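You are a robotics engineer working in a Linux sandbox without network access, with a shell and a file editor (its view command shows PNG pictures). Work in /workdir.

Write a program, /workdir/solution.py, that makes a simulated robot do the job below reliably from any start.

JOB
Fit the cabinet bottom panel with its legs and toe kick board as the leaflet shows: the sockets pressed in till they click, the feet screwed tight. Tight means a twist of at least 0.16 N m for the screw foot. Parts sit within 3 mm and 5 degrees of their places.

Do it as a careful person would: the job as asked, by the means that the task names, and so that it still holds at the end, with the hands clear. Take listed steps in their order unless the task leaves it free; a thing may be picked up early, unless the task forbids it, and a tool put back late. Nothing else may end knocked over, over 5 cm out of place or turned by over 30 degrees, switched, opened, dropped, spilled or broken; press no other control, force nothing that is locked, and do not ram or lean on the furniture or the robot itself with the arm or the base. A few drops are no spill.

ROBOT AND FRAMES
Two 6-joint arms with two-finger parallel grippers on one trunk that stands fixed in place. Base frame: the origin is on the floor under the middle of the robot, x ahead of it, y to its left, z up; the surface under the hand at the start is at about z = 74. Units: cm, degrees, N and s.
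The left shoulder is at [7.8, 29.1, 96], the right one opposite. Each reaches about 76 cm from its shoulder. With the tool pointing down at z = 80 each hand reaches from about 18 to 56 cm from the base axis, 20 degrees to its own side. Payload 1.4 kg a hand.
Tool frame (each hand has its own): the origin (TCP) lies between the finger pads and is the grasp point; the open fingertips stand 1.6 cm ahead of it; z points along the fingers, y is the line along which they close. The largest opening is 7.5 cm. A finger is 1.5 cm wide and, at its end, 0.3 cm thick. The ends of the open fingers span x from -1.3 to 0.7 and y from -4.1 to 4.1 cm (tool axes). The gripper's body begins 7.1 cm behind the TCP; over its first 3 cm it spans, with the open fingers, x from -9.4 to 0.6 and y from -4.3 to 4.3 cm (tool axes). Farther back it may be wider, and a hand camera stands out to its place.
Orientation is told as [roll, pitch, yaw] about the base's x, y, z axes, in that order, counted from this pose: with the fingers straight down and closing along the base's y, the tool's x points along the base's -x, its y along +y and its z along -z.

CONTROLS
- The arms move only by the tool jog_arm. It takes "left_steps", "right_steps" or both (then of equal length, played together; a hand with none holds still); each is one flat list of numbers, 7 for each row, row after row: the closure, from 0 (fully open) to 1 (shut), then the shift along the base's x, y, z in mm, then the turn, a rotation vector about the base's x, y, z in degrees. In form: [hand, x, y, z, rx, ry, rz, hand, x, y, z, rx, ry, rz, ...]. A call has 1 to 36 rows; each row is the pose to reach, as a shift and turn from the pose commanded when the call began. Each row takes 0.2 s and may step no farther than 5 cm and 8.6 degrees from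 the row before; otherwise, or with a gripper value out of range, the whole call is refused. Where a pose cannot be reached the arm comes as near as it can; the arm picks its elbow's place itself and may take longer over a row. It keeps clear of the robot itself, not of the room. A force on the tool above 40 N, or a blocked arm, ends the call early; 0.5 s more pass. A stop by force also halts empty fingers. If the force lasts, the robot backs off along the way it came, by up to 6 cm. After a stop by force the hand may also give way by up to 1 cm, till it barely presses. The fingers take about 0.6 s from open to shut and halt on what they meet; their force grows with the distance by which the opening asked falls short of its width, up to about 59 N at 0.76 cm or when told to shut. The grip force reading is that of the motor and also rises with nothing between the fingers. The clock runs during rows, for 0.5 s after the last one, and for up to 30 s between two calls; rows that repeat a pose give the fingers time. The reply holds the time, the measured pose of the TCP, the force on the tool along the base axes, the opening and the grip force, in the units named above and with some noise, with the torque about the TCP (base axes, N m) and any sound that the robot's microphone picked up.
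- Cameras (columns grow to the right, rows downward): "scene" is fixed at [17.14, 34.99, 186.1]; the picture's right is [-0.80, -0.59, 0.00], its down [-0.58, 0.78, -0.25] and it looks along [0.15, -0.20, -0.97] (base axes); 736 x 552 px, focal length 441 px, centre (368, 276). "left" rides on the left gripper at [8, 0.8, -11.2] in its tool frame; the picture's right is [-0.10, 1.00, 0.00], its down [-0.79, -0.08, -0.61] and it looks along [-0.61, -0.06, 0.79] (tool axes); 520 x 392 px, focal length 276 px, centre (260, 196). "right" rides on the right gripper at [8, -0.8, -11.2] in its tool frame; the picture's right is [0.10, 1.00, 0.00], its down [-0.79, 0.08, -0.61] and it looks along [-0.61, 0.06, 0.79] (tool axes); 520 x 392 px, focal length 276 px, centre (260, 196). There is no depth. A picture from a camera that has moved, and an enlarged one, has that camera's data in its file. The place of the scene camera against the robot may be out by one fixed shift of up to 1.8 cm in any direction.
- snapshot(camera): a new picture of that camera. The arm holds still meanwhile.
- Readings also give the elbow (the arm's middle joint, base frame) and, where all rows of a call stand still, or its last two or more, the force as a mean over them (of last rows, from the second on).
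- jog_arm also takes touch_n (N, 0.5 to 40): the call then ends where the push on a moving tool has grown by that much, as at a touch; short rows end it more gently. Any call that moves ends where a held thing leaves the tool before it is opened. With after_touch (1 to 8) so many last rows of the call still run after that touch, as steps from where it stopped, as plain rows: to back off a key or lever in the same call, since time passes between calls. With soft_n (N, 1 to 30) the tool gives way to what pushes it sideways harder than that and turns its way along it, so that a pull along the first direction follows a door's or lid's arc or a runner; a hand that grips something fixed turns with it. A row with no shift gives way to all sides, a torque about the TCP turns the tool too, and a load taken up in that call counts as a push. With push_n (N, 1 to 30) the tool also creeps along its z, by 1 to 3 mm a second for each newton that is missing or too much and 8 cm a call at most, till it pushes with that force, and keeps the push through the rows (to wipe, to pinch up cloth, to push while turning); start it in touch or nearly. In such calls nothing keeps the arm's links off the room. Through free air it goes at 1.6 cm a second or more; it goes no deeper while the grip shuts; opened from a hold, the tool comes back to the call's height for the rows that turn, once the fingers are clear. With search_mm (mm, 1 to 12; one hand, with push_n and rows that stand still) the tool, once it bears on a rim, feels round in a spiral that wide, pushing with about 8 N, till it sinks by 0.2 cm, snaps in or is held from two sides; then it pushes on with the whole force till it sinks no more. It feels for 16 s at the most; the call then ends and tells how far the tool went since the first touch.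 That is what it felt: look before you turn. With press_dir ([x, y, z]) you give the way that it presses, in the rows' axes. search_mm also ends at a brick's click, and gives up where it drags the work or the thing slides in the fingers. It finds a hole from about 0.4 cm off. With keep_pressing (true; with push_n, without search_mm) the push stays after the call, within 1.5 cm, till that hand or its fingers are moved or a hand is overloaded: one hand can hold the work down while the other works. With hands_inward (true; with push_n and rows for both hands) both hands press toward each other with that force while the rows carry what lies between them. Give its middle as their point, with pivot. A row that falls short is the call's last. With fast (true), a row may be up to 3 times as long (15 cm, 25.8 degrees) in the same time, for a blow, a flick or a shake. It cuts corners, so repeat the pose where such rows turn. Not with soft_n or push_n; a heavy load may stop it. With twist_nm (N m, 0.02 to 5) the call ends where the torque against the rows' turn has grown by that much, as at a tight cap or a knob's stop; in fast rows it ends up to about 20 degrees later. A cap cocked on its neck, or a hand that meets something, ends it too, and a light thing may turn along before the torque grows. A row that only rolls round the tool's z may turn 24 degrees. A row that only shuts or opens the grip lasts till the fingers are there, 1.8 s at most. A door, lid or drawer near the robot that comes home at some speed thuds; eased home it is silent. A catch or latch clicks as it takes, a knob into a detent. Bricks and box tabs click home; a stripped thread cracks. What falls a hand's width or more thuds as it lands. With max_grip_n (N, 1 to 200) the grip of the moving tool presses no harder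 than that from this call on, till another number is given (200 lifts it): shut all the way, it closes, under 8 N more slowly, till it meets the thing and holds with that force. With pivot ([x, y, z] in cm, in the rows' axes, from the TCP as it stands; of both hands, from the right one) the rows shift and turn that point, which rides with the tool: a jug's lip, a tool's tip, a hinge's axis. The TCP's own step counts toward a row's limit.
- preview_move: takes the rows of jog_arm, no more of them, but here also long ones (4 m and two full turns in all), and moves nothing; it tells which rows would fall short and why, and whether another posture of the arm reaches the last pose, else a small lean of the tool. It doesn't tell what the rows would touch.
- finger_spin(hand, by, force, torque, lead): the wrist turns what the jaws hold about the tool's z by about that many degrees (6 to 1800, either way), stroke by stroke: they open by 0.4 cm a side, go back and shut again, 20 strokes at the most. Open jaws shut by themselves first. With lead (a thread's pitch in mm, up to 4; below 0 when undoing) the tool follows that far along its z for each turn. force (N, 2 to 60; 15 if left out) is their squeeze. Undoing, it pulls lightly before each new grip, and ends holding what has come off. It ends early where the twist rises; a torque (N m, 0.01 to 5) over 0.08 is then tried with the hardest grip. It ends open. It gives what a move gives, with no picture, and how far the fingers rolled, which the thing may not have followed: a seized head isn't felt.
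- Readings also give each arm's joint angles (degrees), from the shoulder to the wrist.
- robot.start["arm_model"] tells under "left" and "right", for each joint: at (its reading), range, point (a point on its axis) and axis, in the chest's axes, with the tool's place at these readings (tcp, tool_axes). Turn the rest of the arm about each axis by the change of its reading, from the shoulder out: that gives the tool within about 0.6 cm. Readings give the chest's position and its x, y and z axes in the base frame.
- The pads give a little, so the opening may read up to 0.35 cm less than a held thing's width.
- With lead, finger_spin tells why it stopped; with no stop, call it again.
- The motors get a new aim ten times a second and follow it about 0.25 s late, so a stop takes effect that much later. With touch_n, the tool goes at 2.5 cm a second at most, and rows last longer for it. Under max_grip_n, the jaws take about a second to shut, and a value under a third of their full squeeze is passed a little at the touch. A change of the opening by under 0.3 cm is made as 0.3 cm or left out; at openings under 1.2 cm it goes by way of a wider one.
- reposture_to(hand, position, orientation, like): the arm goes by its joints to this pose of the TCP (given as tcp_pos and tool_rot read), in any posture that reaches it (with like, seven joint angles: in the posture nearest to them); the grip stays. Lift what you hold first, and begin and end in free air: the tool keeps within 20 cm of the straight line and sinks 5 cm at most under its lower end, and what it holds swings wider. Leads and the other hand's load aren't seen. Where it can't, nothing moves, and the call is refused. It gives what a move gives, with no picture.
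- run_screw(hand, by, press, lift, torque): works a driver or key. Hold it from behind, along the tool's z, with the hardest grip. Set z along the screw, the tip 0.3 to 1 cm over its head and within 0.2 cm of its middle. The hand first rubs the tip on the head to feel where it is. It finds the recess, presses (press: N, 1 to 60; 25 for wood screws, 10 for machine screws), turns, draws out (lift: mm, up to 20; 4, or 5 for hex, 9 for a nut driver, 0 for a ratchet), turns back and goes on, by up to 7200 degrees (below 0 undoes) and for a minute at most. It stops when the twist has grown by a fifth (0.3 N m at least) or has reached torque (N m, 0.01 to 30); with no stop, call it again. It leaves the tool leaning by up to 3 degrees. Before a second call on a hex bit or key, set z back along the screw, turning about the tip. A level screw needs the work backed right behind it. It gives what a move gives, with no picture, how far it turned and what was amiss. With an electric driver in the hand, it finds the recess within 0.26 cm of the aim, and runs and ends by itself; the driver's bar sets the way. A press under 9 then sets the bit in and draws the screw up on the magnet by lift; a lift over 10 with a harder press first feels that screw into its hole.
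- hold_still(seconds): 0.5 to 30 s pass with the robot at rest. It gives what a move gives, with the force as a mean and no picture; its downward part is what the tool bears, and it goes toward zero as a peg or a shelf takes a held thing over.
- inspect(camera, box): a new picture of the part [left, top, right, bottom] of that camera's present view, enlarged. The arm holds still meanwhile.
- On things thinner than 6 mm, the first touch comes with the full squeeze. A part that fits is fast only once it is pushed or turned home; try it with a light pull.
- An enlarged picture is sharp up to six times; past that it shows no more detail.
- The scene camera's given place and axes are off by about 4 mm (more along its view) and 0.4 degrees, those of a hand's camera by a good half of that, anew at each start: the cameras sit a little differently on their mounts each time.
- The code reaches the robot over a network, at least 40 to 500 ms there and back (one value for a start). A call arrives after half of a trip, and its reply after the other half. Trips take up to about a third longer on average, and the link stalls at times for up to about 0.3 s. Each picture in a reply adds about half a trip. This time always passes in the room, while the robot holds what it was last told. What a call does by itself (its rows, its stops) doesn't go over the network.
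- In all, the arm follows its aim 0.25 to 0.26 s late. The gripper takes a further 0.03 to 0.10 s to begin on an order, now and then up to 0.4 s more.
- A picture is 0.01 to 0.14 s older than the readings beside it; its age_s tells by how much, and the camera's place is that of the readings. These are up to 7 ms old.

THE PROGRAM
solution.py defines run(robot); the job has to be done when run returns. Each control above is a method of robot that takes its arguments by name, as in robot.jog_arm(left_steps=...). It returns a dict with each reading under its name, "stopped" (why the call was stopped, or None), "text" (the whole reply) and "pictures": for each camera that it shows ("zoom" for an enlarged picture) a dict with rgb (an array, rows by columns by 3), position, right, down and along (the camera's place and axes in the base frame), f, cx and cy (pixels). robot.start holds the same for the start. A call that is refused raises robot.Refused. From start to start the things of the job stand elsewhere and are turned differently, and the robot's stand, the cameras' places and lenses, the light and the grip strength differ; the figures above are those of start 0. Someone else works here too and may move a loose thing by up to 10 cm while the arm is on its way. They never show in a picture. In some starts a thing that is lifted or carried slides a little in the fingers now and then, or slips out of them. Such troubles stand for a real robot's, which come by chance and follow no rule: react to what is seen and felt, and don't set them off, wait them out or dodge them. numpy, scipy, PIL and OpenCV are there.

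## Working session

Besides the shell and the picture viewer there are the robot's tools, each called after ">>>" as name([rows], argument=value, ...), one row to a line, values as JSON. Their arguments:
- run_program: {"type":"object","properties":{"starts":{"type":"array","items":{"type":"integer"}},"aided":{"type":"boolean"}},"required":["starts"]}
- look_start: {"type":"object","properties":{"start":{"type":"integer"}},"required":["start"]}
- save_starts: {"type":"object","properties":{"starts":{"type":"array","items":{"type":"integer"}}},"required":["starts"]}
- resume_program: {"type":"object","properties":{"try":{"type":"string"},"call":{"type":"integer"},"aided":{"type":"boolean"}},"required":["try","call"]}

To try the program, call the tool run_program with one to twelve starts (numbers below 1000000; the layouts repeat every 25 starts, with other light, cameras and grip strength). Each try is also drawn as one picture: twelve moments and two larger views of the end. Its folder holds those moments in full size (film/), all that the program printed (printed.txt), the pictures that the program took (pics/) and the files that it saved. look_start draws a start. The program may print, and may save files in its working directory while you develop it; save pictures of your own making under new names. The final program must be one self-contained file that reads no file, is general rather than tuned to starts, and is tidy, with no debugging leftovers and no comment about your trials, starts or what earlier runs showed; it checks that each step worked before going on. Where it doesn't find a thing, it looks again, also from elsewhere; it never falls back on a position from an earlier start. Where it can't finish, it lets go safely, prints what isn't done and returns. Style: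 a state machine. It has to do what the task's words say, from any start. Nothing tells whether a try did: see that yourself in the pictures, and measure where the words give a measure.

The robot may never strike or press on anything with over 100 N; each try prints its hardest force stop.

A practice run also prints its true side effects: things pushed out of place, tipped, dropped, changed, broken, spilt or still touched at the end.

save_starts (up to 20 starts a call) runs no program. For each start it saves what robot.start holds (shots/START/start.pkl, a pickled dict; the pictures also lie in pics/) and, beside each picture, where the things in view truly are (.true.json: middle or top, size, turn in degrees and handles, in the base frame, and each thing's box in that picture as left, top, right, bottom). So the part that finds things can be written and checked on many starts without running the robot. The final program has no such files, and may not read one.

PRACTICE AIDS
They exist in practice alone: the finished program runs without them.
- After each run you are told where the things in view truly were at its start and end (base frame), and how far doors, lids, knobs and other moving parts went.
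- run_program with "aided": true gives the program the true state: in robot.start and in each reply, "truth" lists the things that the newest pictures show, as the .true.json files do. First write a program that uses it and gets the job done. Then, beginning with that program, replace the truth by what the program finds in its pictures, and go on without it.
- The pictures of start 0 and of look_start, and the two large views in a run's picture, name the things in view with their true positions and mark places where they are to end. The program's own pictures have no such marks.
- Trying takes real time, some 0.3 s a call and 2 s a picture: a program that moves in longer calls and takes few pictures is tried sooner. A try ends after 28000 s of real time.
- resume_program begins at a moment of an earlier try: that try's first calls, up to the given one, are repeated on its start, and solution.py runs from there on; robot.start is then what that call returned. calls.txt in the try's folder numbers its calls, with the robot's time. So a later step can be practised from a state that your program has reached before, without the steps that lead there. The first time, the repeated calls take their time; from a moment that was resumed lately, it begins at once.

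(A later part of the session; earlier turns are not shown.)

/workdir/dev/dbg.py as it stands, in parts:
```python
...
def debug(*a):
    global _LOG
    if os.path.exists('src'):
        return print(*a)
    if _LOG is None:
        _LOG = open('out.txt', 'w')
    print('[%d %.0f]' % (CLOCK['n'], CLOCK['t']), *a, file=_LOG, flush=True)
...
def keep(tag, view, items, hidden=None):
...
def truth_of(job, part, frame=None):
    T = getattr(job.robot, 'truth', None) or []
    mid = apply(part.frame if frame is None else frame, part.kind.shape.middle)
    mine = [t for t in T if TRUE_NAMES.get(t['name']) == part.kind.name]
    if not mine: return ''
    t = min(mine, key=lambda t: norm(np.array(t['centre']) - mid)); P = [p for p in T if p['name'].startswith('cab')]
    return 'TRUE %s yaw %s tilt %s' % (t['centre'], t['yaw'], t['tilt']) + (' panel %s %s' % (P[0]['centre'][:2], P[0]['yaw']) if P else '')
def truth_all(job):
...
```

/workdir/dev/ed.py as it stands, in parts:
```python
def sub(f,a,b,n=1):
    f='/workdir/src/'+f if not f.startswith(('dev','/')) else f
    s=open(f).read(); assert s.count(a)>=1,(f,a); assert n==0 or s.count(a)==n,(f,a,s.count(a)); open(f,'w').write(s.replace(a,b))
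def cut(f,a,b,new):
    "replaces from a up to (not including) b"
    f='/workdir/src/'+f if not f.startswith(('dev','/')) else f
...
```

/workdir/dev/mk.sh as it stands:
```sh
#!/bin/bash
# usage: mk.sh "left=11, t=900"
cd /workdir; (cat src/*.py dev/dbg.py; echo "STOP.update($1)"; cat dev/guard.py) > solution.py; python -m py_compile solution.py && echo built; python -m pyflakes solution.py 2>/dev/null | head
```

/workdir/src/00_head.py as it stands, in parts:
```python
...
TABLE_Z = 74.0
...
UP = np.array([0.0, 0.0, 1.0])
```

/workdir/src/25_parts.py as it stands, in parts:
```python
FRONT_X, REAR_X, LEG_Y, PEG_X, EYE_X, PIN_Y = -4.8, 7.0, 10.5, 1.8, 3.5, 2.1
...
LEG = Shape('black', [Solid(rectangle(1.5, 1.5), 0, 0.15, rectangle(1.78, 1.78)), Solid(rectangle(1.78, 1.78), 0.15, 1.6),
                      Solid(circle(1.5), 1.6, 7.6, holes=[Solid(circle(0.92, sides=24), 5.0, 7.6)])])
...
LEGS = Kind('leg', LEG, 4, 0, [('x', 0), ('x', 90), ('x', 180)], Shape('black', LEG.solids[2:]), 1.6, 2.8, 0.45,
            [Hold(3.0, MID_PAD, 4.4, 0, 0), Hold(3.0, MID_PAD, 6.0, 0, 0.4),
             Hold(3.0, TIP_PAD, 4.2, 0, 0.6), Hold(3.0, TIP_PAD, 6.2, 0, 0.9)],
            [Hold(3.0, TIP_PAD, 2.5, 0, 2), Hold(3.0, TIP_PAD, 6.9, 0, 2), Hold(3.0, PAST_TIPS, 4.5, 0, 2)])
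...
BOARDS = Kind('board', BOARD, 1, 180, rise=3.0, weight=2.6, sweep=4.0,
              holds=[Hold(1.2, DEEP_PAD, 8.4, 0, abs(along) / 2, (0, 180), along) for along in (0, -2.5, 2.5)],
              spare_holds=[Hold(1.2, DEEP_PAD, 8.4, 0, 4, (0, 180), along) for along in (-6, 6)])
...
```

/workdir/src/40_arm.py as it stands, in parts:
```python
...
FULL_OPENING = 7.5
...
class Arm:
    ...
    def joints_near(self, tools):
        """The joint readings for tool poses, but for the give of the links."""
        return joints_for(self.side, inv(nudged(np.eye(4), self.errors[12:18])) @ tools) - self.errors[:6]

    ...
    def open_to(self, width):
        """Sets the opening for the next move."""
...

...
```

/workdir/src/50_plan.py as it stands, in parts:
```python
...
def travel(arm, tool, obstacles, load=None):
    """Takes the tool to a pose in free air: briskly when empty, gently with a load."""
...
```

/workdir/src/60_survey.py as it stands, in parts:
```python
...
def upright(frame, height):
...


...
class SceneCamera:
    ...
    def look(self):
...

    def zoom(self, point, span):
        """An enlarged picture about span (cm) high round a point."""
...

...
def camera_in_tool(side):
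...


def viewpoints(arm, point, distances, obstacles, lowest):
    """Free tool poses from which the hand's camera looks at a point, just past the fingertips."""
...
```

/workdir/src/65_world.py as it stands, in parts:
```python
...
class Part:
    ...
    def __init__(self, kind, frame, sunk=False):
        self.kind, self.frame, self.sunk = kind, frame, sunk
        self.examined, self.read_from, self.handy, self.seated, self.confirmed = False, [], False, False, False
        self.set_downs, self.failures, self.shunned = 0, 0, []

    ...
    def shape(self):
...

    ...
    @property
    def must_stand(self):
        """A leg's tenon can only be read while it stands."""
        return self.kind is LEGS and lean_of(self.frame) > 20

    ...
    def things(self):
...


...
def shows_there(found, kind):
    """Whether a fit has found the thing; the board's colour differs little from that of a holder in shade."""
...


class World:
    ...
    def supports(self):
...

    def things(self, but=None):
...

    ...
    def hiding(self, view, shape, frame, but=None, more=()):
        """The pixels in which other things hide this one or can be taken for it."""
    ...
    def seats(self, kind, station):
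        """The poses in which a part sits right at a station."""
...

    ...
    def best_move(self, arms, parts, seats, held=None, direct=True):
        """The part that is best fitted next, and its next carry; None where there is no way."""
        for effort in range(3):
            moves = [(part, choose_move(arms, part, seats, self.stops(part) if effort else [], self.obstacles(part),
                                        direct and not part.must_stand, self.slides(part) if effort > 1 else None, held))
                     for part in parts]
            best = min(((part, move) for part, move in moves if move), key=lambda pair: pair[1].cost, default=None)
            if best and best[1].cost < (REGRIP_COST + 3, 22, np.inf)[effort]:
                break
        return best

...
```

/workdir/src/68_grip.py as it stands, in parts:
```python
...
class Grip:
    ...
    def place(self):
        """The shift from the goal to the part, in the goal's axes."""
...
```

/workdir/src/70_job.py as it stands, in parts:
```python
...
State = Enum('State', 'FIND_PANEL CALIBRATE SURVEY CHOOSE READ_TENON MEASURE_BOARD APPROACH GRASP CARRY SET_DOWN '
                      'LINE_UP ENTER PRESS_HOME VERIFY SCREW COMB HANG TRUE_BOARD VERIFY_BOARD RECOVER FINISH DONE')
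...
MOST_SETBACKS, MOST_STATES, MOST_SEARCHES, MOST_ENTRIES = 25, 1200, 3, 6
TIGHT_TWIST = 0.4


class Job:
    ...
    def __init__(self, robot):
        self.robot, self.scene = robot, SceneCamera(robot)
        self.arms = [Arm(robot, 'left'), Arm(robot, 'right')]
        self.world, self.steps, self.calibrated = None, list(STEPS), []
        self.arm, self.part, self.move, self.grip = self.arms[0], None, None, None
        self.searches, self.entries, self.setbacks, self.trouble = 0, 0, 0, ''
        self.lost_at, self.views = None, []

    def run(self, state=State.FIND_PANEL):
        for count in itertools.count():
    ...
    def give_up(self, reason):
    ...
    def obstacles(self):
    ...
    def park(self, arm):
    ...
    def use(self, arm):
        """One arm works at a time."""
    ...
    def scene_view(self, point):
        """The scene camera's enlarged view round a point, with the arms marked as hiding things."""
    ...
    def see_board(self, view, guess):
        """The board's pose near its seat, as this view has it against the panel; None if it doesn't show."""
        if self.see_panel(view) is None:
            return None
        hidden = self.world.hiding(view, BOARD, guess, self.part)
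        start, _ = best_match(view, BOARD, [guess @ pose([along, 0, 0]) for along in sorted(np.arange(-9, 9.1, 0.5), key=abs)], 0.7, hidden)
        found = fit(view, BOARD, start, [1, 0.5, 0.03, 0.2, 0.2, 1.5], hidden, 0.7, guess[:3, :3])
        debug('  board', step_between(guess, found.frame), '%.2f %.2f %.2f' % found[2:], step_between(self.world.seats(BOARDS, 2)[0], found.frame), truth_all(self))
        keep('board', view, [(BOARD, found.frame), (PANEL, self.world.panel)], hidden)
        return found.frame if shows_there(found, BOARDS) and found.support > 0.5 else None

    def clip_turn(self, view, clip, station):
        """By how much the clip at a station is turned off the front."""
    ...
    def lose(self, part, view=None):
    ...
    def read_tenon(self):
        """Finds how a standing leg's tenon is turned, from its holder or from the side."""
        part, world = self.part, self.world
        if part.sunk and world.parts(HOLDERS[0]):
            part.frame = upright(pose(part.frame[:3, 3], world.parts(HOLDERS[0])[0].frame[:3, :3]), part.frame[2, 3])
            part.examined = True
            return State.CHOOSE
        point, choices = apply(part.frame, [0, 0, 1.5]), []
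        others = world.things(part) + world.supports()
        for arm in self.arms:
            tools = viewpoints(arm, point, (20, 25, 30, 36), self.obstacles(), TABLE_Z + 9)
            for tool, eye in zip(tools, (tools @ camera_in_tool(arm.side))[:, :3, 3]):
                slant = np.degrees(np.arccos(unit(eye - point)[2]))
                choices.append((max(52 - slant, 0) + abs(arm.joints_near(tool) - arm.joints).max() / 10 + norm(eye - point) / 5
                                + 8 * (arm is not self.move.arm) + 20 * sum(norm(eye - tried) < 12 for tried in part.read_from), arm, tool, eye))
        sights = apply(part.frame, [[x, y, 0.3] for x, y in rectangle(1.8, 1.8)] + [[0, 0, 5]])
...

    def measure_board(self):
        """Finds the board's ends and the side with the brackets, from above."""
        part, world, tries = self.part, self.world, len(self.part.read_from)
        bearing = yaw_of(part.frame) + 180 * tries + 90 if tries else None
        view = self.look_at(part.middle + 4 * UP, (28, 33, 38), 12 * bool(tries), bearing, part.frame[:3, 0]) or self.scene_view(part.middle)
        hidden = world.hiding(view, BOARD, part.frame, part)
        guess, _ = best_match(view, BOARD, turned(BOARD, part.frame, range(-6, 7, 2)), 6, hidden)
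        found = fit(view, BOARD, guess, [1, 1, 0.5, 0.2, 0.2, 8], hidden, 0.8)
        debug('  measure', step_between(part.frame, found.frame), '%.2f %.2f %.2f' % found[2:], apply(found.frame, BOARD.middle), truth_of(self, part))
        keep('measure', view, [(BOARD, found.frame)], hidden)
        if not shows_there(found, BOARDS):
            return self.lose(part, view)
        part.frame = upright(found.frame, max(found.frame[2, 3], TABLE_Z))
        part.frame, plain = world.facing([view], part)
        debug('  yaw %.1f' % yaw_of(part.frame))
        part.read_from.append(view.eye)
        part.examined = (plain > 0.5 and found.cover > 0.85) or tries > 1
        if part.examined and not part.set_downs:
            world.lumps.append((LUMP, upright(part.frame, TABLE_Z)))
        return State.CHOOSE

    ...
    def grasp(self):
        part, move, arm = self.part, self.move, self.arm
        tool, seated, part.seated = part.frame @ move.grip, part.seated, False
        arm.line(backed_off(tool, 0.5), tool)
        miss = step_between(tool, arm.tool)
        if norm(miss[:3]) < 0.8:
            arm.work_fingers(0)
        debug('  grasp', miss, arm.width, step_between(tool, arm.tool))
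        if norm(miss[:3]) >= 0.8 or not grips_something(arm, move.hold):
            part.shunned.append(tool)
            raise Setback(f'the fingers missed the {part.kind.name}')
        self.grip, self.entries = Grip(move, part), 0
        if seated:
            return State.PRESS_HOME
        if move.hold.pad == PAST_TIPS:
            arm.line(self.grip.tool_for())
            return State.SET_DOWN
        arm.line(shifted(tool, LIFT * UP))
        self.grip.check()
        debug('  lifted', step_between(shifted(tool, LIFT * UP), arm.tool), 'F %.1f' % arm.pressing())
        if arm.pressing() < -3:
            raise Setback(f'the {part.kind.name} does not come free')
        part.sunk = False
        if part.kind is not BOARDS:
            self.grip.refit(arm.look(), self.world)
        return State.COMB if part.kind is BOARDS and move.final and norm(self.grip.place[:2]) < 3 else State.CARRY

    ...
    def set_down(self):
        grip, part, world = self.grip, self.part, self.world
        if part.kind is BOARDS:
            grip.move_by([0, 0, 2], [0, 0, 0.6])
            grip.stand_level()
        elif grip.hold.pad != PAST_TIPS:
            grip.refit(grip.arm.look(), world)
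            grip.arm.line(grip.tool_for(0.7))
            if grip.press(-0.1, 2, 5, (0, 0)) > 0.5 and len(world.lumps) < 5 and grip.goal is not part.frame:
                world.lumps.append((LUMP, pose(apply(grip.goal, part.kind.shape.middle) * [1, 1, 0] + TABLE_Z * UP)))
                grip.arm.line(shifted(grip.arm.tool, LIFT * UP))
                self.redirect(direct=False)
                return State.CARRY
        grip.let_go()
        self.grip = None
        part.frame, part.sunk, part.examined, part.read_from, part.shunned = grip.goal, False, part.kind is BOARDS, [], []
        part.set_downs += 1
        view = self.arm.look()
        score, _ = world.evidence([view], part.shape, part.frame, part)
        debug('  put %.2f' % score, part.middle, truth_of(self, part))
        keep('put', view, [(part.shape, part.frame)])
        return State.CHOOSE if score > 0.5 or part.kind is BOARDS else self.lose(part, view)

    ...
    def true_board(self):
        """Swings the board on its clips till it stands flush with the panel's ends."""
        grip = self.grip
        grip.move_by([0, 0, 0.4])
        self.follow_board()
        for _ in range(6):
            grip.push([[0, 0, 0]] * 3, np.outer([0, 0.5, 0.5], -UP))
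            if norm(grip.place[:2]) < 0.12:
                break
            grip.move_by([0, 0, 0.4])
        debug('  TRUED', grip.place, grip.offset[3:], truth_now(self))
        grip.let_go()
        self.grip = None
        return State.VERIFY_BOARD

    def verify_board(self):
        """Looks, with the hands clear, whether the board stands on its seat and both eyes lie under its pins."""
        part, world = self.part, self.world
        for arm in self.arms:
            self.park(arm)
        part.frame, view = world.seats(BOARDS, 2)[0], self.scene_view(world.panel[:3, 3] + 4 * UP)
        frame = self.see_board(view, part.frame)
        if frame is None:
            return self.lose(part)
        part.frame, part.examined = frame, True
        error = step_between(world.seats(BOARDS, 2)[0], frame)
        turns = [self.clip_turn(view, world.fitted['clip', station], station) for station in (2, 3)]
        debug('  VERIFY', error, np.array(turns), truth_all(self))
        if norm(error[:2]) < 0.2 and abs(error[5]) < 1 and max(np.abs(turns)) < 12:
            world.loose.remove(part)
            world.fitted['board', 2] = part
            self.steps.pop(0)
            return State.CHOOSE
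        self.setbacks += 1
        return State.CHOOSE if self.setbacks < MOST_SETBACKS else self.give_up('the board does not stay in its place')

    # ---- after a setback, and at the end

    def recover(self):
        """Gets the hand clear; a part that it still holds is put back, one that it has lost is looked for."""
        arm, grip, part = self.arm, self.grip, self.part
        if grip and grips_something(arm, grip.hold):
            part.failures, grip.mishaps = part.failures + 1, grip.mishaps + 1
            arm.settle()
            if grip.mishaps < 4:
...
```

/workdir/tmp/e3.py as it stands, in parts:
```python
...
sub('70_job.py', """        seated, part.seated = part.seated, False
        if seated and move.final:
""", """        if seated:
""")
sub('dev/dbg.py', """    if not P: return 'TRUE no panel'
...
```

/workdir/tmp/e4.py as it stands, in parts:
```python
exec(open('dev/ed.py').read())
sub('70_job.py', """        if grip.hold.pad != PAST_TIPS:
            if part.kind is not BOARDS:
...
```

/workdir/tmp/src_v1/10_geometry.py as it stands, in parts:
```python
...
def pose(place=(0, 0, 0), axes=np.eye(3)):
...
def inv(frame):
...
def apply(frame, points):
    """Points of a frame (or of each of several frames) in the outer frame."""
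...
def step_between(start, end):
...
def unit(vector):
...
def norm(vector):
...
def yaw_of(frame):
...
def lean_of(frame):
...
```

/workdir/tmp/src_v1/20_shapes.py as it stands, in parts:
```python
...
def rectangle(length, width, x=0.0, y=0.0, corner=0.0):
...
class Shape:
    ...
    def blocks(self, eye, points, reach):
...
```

View /workdir/tmp/m.png

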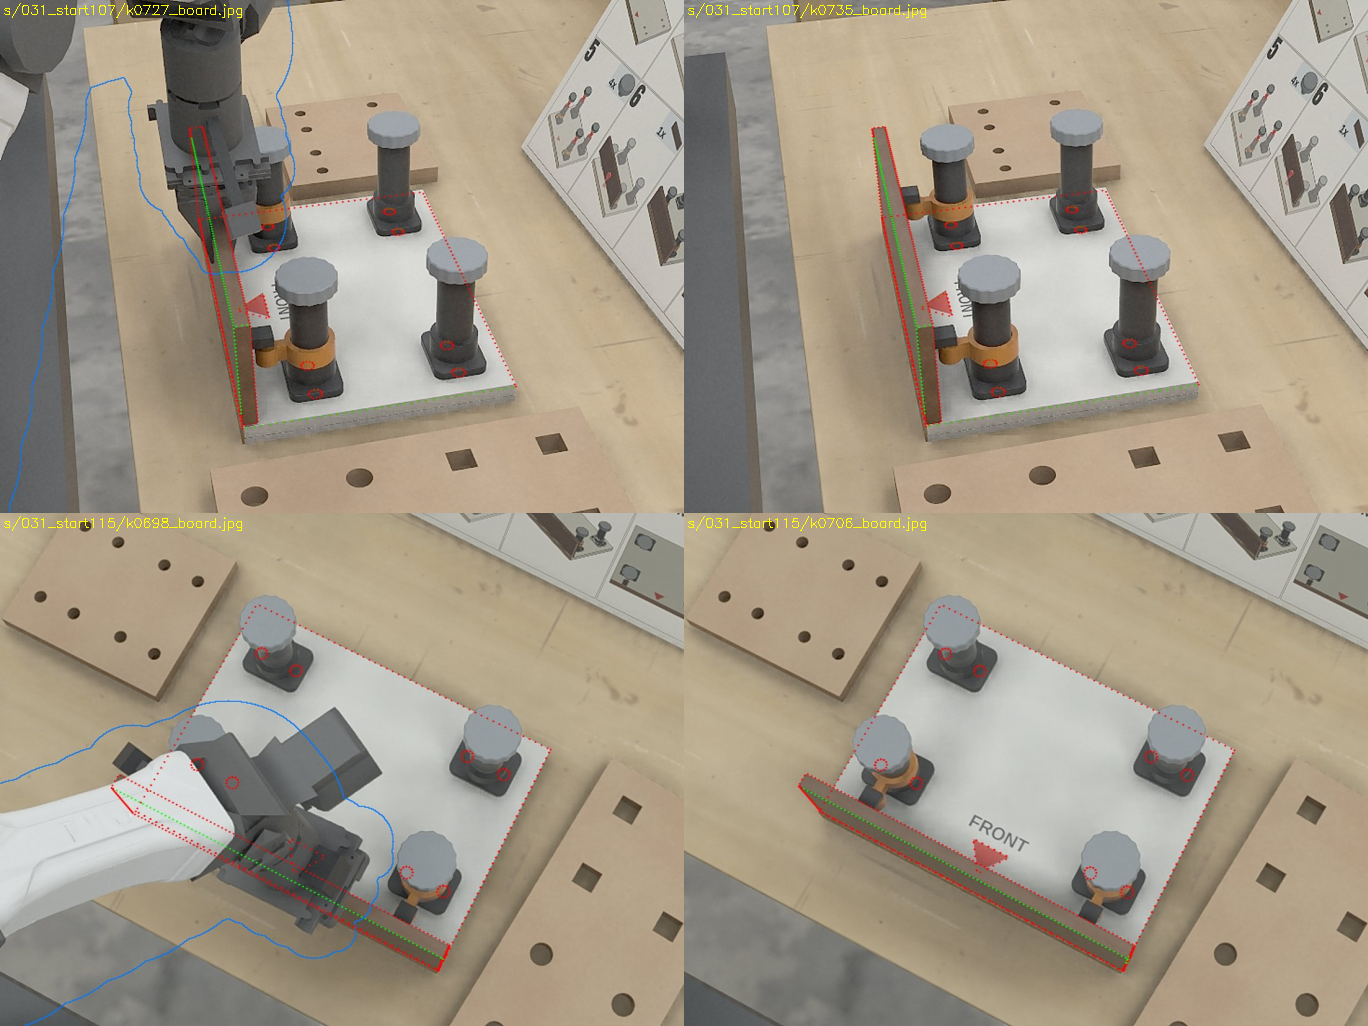

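```bash
cd /workdir && grep -h "turned\|tighten" runs/031_start111/out.txt | sed -n '14,48p' | cut -c1-170; grep -n "tight\|twist" runs/031_start111/printed.txt | head
```

```text
[347 755]   tighten 3 0.33 F 6.8 [-0.01 -0.01 -0.05 -0.08 -0.03 -1.97]
[348 756]   tighten 4 0.31 F 6.5 [ 0.    0.04 -0.04 -0.12  0.07 -2.66]
[349 757]   tighten 5 0.28 F 6.4 [ 0.01 -0.02 -0.03 -0.09  0.08 -3.76]
[350 759]   tighten 6 0.33 F 6.5 [-0.01 -0.01 -0.05  0.07  0.07 -4.62]
[351 760]   tighten 7 0.38 F 7.2 [-0.02  0.04 -0.03 -0.09 -0.18 -5.6 ]
[352 761]   tighten 8 0.44 F 6.9 [-0.01  0.   -0.03 -0.   -0.12 -5.94]
[379 817]   turned 0.44 twist 0.05 [-0.03  0.13  0.1   0.25 -0.51  0.47] F 3.9 4.63 None
[383 829]   turned 0.88 twist 0.08 [ 0.04  0.01 -0.01  0.05 -0.11  0.38] F 2.2 4.63 None
[387 840]   turned 1.31 twist 0.07 [ 0.06 -0.02  0.11  0.26 -0.08  0.35] F 1.9 4.63 None
[391 852]   turned 1.75 twist 0.08 [ 0.05  0.02 -0.04  0.02 -0.21  0.41] F 2.4 4.63 None
[395 863]   turned 2.19 twist 0.07 [ 0.04  0.05  0.1   0.26 -0.49  0.27] F 3.1 4.63 None
[399 875]   turned 2.62 twist 0.07 [ 0.11  0.07  0.16  0.2  -0.36  0.13] F 2.6 4.66 None
[403 888]   turned 3.06 twist 0.06 [ 0.05  0.08  0.1   0.01 -0.65  0.32] F 3.9 4.66 None
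[407 899]   turned 3.50 twist 0.09 [ 0.08  0.04  0.17  0.19 -0.36  0.34] F 2.8 4.66 None
[411 910]   turned 3.94 twist 0.07 [-0.05 -0.02  0.14  0.09 -0.35  0.34] F 3.4 4.68 None
[415 922]   turned 4.38 twist 0.06 [ 0.05  0.11  0.08  0.09 -0.34  0.43] F 3.1 4.68 None
[419 934]   turned 4.81 twist 0.1 [ 0.1   0.04  0.19  0.51 -0.35  0.32] F 2.3 4.66 None
[423 945]   turned 5.25 twist 0.05 [ 0.08  0.08  0.15  0.17 -0.06  0.24] F 2.1 4.66 None
[427 956]   turned 5.69 twist 0.06 [ 0.05  0.04  0.16  0.12 -0.24  0.3 ] F 2.8 4.66 None
[431 968]   turned 6.02 twist 0.03 [ 0.09  0.08  0.17 -0.06  0.14 -0.99] F -0.0 4.66 stopped in row 17 (left hand): the torque grew by the amount
[432 970]   tighten 1 0.05 F 3.3 [ 0.01  0.03  0.   -0.06  0.01 -0.83]
[433 971]   tighten 2 0.09 F 7.6 [ 0.02  0.03  0.02 -0.01 -0.08 -1.63]
[434 972]   tighten 3 0.24 F 7.7 [-0.01 -0.01 -0.01  0.   -0.08 -2.21]
[435 973]   tighten 4 0.29 F 7.7 [ 0.03  0.05  0.01 -0.11 -0.02 -2.72]
[436 974]   tighten 5 0.3 F 8.0 [ 0.01 -0.01  0.01 -0.2  -0.06 -3.3 ]
[437 975]   tighten 6 0.34 F 7.1 [ 0.1   0.05  0.04 -0.25  0.24 -4.61]
[438 976]   tighten 7 0.32 F 7.9 [ 0.07  0.01  0.05 -0.15 -0.05 -5.1 ]
[439 977]   tighten 8 0.32 F 7.5 [ 0.09  0.01  0.05 -0.14  0.05 -6.45]
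[440 978]   tighten 9 0.3 F 7.6 [ 0.08 -0.03  0.02 -0.08 -0.04 -7.52]
[441 979]   tighten 10 0.36 F 7.5 [ 0.12 -0.02  0.05 -0.19  0.03 -8.24]
[442 980]   tighten 11 0.4 F 7.7 [ 0.11  0.01  0.02 -0.06 -0.03 -8.69]
[472 1045]   turned 0.58 twist 0.07 [ 0.01  0.11 -0.22  0.2  -0.04  0.16] F 0.6 4.63 None
[478 1061]   turned 1.17 twist 0.12 [-0.09  0.13 -0.11 -0.   -0.    0.66] F 1.9 4.63 None
[484 1076]   turned 1.75 twist 0.06 [-0.11 -0.06 -0.12 -0.   -0.    0.26] F 2.0 4.66 None
[490 1092]   turned 2.33 twist 0.08 [-0.05 -0.03 -0.09  0.05 -0.22  0.42] F 2.4 4.63 None
```

```bash
cd /workdir && for s in 103 105 109 118; do grep -h -B6 "SETBACK" runs/031_start$s/out.txt | grep -v "==" | cut -c1-200; echo; done
```

```text
[112 208]   move socket [67.17 38.66 75.58] lean 0 False left (3.9, (-0.15, 0.9), 2.6, 2.0) tilt 37 cost 1.4 True [40.7 -5.8 74.8]
[114 211]   seen [ 0.01 -0.03  0.01  0.21  0.09  1.  ] 0.83 1.00 0.79 TRUE [65.7, 39.0, 75.8] yaw -70.0 tilt 0
[116 215]   grasp [-0.01  0.01  0.18  0.    0.01 -0.02] 0.0 [ 0.14  0.01  0.27 -0.01 -0.28 -0.02]
[116 215] SETBACK the fingers missed the socket
--
[179 328]   move leg [ 49.3  -33.23  75.47] lean 90 False right (3.0, (-0.15, 0.9), 4.2, 0) tilt 7 cost 7.8 False [46.19  4.28 77.29]
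[181 337]   seen [ -0.02  -0.17  -0.25 -10.58  -0.17  -2.55] 0.75 1.00 0.87 TRUE [48.1, -32.6, 75.9] yaw 42.0 tilt 79
[182 340]   grasp [ 0.26 -0.15  1.08 -0.13 -0.54 -0.22] 4.83 [ 0.26 -0.15  1.08 -0.13 -0.54 -0.22]
[182 340] SETBACK the fingers missed the leg

[179 348]   move foot [ 72.21 -37.4   75.78] lean 0 False right (4.7, (-0.15, 0.9), 2.55, 1.8) tilt 45 cost 5.1 False [ 45.35 -48.95  74.  ]
[181 352]   seen [ 0.23  0.36 -0.25  0.06  1.39  0.  ] 0.76 1.00 0.75 TRUE [71.2, -38.0, 75.6] yaw 87.0 tilt 0
[182 356]   grasp [-0.68 -0.28 -0.96 -0.02  1.18  0.06] 6.47 [-0.68 -0.28 -0.96 -0.02  1.18  0.06]
[182 356] SETBACK the fingers missed the foot
--
[189 367]   move foot [ 72.36 -36.83  75.63] lean 0 False right (4.7, (-0.15, 0.9), 2.55, 1.8) tilt 45 cost 5.5 False [ 45.17 -51.24  74.  ]
[191 375]   seen [-0.34 -0.16  0.04  0.15  0.32 -0.  ] 0.64 1.00 0.75 TRUE [71.2, -38.0, 75.6] yaw 87.0 tilt 0
[192 378]   grasp [ 0.17 -0.09  0.81 -0.01 -0.51 -0.2 ] 6.47 [ 0.17 -0.09  0.81 -0.01 -0.51 -0.2 ]
[192 378] SETBACK the fingers missed the foot
--
[199 394]   move foot [ 72.31 -37.06  75.85] lean 0 False right (4.7, (-0.15, 0.9), 2.55, 1.8) tilt 45 cost 5.6 False [ 45.17 -51.24  74.  ]
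[201 404]   seen [ 0.21 -0.2  -0.34 -0.07  1.12 -0.  ] 0.75 1.00 0.78 TRUE [71.2, -38.0, 75.6] yaw 87.0 tilt 0
[202 408]   grasp [-0.8   0.21 -0.94  0.4   1.84  0.21] 6.47 [-0.8   0.21 -0.94  0.4   1.84  0.21]
[202 408] SETBACK the fingers missed the foot

[85 154]   move socket [30.07 51.28 75.5 ] lean 0 False left (3.9, (-0.15, 0.9), 2.6, 2.0) tilt 15 cost 0.2 True [34.51 20.4  74.8 ]
[87 158]   seen [ 0.22 -0.21  0.28  0.25 -0.1  -0.39] 0.89 1.00 0.86 TRUE [30.5, 50.9, 75.8] yaw -176.0 tilt 0
[89 162]   grasp [ 0.08 -0.09 -0.01 -0.15 -0.07 -0.25] 4.25 [ 0.04 -0.06 -0.04 -0.05 -0.06 -0.02]
[89 162] SETBACK the fingers missed the socket

[355 721] resync left False [ 0.13 -0.47  0.24  0.22  0.09  0.78]
[358 726]   seen [ 0.21 -0.    0.11  0.84  0.25 -0.  ] 0.73 1.00 0.92 TRUE [28.7, -18.3, 75.6] yaw -71.0 tilt 0
[360 730]   grasp [ 0.06 -0.28 -0.17  0.22  0.08  0.23] 4.64 [ 0.1  -0.24 -0.17  0.35  0.11  0.05]
[361 732]   lifted [ 0.09 -0.13 -0.28  0.1   0.13  0.13] F -3.6
[361 732] SETBACK the foot does not come free
```

```bash
cd /workdir && cat dev/ed.py && cp -r src tmp/src_031 && cat > tmp/e1.py <<'E'
exec(open('dev/ed.py').read())
cut('70_job.py', "        point, choices = apply(part.frame, [0, 0, 1.5]), []", "    def measure_board(self):", '''        point, choices, others = apply(part.frame, [0, 0, 1.5]), [], world.things(part) + world.supports()
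        sights = apply(part.frame, [[x, y, 0.3] for x, y in rectangle(1.8, 1.8)] + [[0, 0, 5]])
        for arm in self.arms:
            tools = viewpoints(arm, point, (20, 25, 30, 36), self.obstacles(), TABLE_Z + 9)
            for tool, eye in zip(tools, (tools @ camera_in_tool(arm.side))[:, :3, 3]):
                slant = np.degrees(np.arccos(unit(eye - point)[2]))
                blocked = np.any([shape.blocks(apply(inv(at), eye), apply(inv(at), sights), norm(sights - eye) - 0.5) for shape, at in others], 0)
                choices.append((max(52 - slant, 0) + abs(arm.joints_near(tool) - arm.joints).max() / 10 + norm(eye - point) / 5 + 25 * blocked.sum()
                                + 8 * (arm is not self.move.arm) + 20 * sum(norm(eye - tried) < 12 for tried in part.read_from), arm, tool, eye))
        if not choices:
            part.out_of_sight = True
            return State.CHOOSE
        _, arm, tool, eye = min(choices, key=lambda choice: choice[0])
        self.use(arm)
        arm.open_to(FULL_OPENING)
        travel(arm, tool, self.obstacles())
        view = arm.zoom(arm.look(), part.middle, 11)
        found = read_tenon(view, part.frame, world.hiding(view, LEG, part.frame, part))
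        debug('  tenon', step_between(part.frame, found.frame), yaw_of(found.frame), '%.2f %.2f %.2f' % found[2:], truth_of(self, part))
        keep('tenon', view, [(LEG, found.frame)])
        if found.score >= 0.35:
            part.frame = upright(found.frame, part.frame[2, 3]) if lean_of(found.frame) < 4 else found.frame
        elif not part.confirmed:
            return self.lose(part, view)
        part.read_from.append(eye)
        part.examined = found.support > 0.6 or len(part.read_from) > 2
        return State.CHOOSE

''')
sub('65_world.py', '''        self.examined, self.read_from, self.handy, self.seated, self.confirmed = False, [], False, False, False
''', '''        self.examined, self.read_from, self.out_of_sight = False, [], False
        self.handy, self.seated, self.confirmed = False, False, False
''')
sub('65_world.py', '''    def must_stand(self):
        """A leg's tenon can only be read while it stands."""
        return self.kind is LEGS and lean_of(self.frame) > 20''', '''    def needs_stop(self):
        """A leg's tenon can only be read while it stands where a camera gets near."""
        return self.kind is LEGS and (lean_of(self.frame) > 20 or self.out_of_sight)''')
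sub('65_world.py', 'part.must_stand', 'part.needs_stop')
sub('70_job.py', '''        part.frame, part.sunk, part.examined, part.read_from, part.shunned = grip.goal, False, part.kind is BOARDS, [], []
''', '''        part.frame, part.sunk, part.shunned = grip.goal, False, []
        part.examined, part.read_from, part.out_of_sight = part.kind is BOARDS, [], False
''')
sub('70_job.py', '''        if not shows_there(found, BOARDS):
            return self.lose(part, view)
        part.frame = upright(found.frame, max(found.frame[2, 3], TABLE_Z))
''', '''        if shows_there(found, BOARDS):
            part.frame = upright(found.frame, max(found.frame[2, 3], TABLE_Z))
        elif not part.confirmed:
            return self.lose(part, view)
''')
# the board
sub('70_job.py', '''        self.lost_at, self.views = None, []

    def run''', '''        self.lost_at, self.views, self.board_error = None, [], 0.0

    def run''')
sub('70_job.py', "        return found.frame if shows_there(found, BOARDS) and found.support > 0.5 else None",
 "        return found.frame @ pose([-self.board_error, 0, 0]) if shows_there(found, BOARDS) and found.support > 0.5 else None")
sub('70_job.py', '''        if seated:
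            return State.PRESS_HOME
''', '''        if seated and move.final:
            return State.TRUE_BOARD if part.kind is BOARDS else State.PRESS_HOME
''')
sub('70_job.py', "            if norm(grip.place[:2]) < 0.12:", "            if abs(grip.place[0]) < 0.07 and abs(grip.place[1]) < 0.12:")
cut('70_job.py', "    def verify_board(self):", "    # ---- after a setback, and at the end", '''    def verify_board(self):
        """Looks, with the hands clear, whether the board stands on its seat and both eyes lie under its pins."""
        part, world = self.part, self.world
        for arm in self.arms:
            self.park(arm)
        part.frame, view = world.seats(BOARDS, 2)[0], self.scene_view(world.panel[:3, 3] + 4 * UP)
        frame = self.see_board(view, part.frame)
        if frame is None:
            return self.lose(part)
        part.frame, part.examined = frame, True
        along, across, *_, askew = step_between(np.eye(4), inv(world.seats(BOARDS, 2)[0]) @ frame)
        turns = [self.clip_turn(view, world.fitted['clip', station], station) for station in (2, 3)]
        part.seated = max(np.abs(turns)) < 12 and abs(across) < 0.4
        if part.seated:
            error = CLIP_TRUST * (along - EYE_X * np.radians(np.mean(turns))) - (1 - CLIP_TRUST) * self.board_error
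            along, self.board_error = along - error, self.board_error + error
        debug('  VERIFY %.2f %.2f %.2f error %.2f' % (along, across, askew, self.board_error), np.array(turns), truth_all(self))
        if part.seated and abs(along) < min(0.11 + 0.03 * part.failures, 0.25) and abs(across) < 0.22 and abs(askew) < 1.2:
            world.loose.remove(part)
            world.fitted['board', 2] = part
            self.steps.pop(0)
            return State.CHOOSE
        part.failures, self.setbacks = part.failures + 1, self.setbacks + 1
        part.seated &= part.failures % 4 > 0
        return State.CHOOSE if self.setbacks < MOST_SETBACKS else self.give_up('the board does not stay in its place')

''')
sub('70_job.py', "TIGHT_TWIST = 0.4\n", "TIGHT_TWIST = 0.4\nCLIP_TRUST = 0.75                                       # how much the clips' turn tells of where the board stands\n")
E
python tmp/e1.py && sh dev/mk.sh "t=3000"
```

```text
def sub(f,a,b,n=1):
    f='/workdir/src/'+f if not f.startswith(('dev','/')) else f
    s=open(f).read(); assert s.count(a)>=1,(f,a); assert n==0 or s.count(a)==n,(f,a,s.count(a)); open(f,'w').write(s.replace(a,b))
def cut(f,a,b,new):
    "replaces from a up to (not including) b"
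    f='/workdir/src/'+f if not f.startswith(('dev','/')) else f
    s=open(f).read(); assert s.count(a)==1,(f,a,s.count(a)); i=s.index(a); j=s.index(b,i+len(a)) if b else len(s); open(f,'w').write(s[:i]+new+s[j:])
built
```

```bash
cd /workdir && cat > tmp/e2.py <<'E'
exec(open('dev/ed.py').read())
sub('70_job.py', '''            error = CLIP_TRUST * (along - EYE_X * np.radians(np.mean(turns))) - (1 - CLIP_TRUST) * self.board_error
            along, self.board_error = along - error, self.board_error + error
''', '''            along += self.board_error
            self.board_error = CLIP_TRUST * (along - EYE_X * np.radians(np.mean(turns)))
            along -= self.board_error
''')
E
python tmp/e2.py && sh dev/mk.sh "t=4000" && (timeout 500 python dev/mock.py runs/022_start1/s0049_J.pkl 1 0.05 | tail -3 & timeout 500 python dev/mock.py runs/031_start108/s0142_J.pkl 2 0.03 | tail -3; wait)
```

```text
built
All parts are fitted.
{'CHOOSE': 20, 'READ_TENON': 3, 'APPROACH': 11, 'GRASP': 11, 'CARRY': 11, 'LINE_UP': 12, 'ENTER': 12, 'PRESS_HOME': 9, 'VERIFY': 9, 'SCREW': 4, 'MEASURE_BOARD': 1, 'SET_DOWN': 1, 'COMB': 1, 'HANG': 1, 'TRUE_BOARD': 1, 'VERIFY_BOARD': 1, 'FINISH': 1, 'DONE': 1} 0
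All parts are fitted.
{'CHOOSE': 27, 'APPROACH': 17, 'GRASP': 17, 'CARRY': 16, 'LINE_UP': 15, 'ENTER': 15, 'PRESS_HOME': 14, 'VERIFY': 14, 'READ_TENON': 4, 'SCREW': 4, 'RECOVER': 1, 'SURVEY': 1, 'MEASURE_BOARD': 1, 'SET_DOWN': 1, 'COMB': 1, 'HANG': 1, 'TRUE_BOARD': 1, 'VERIFY_BOARD': 1, 'FINISH': 1, 'DONE': 1} 1
```

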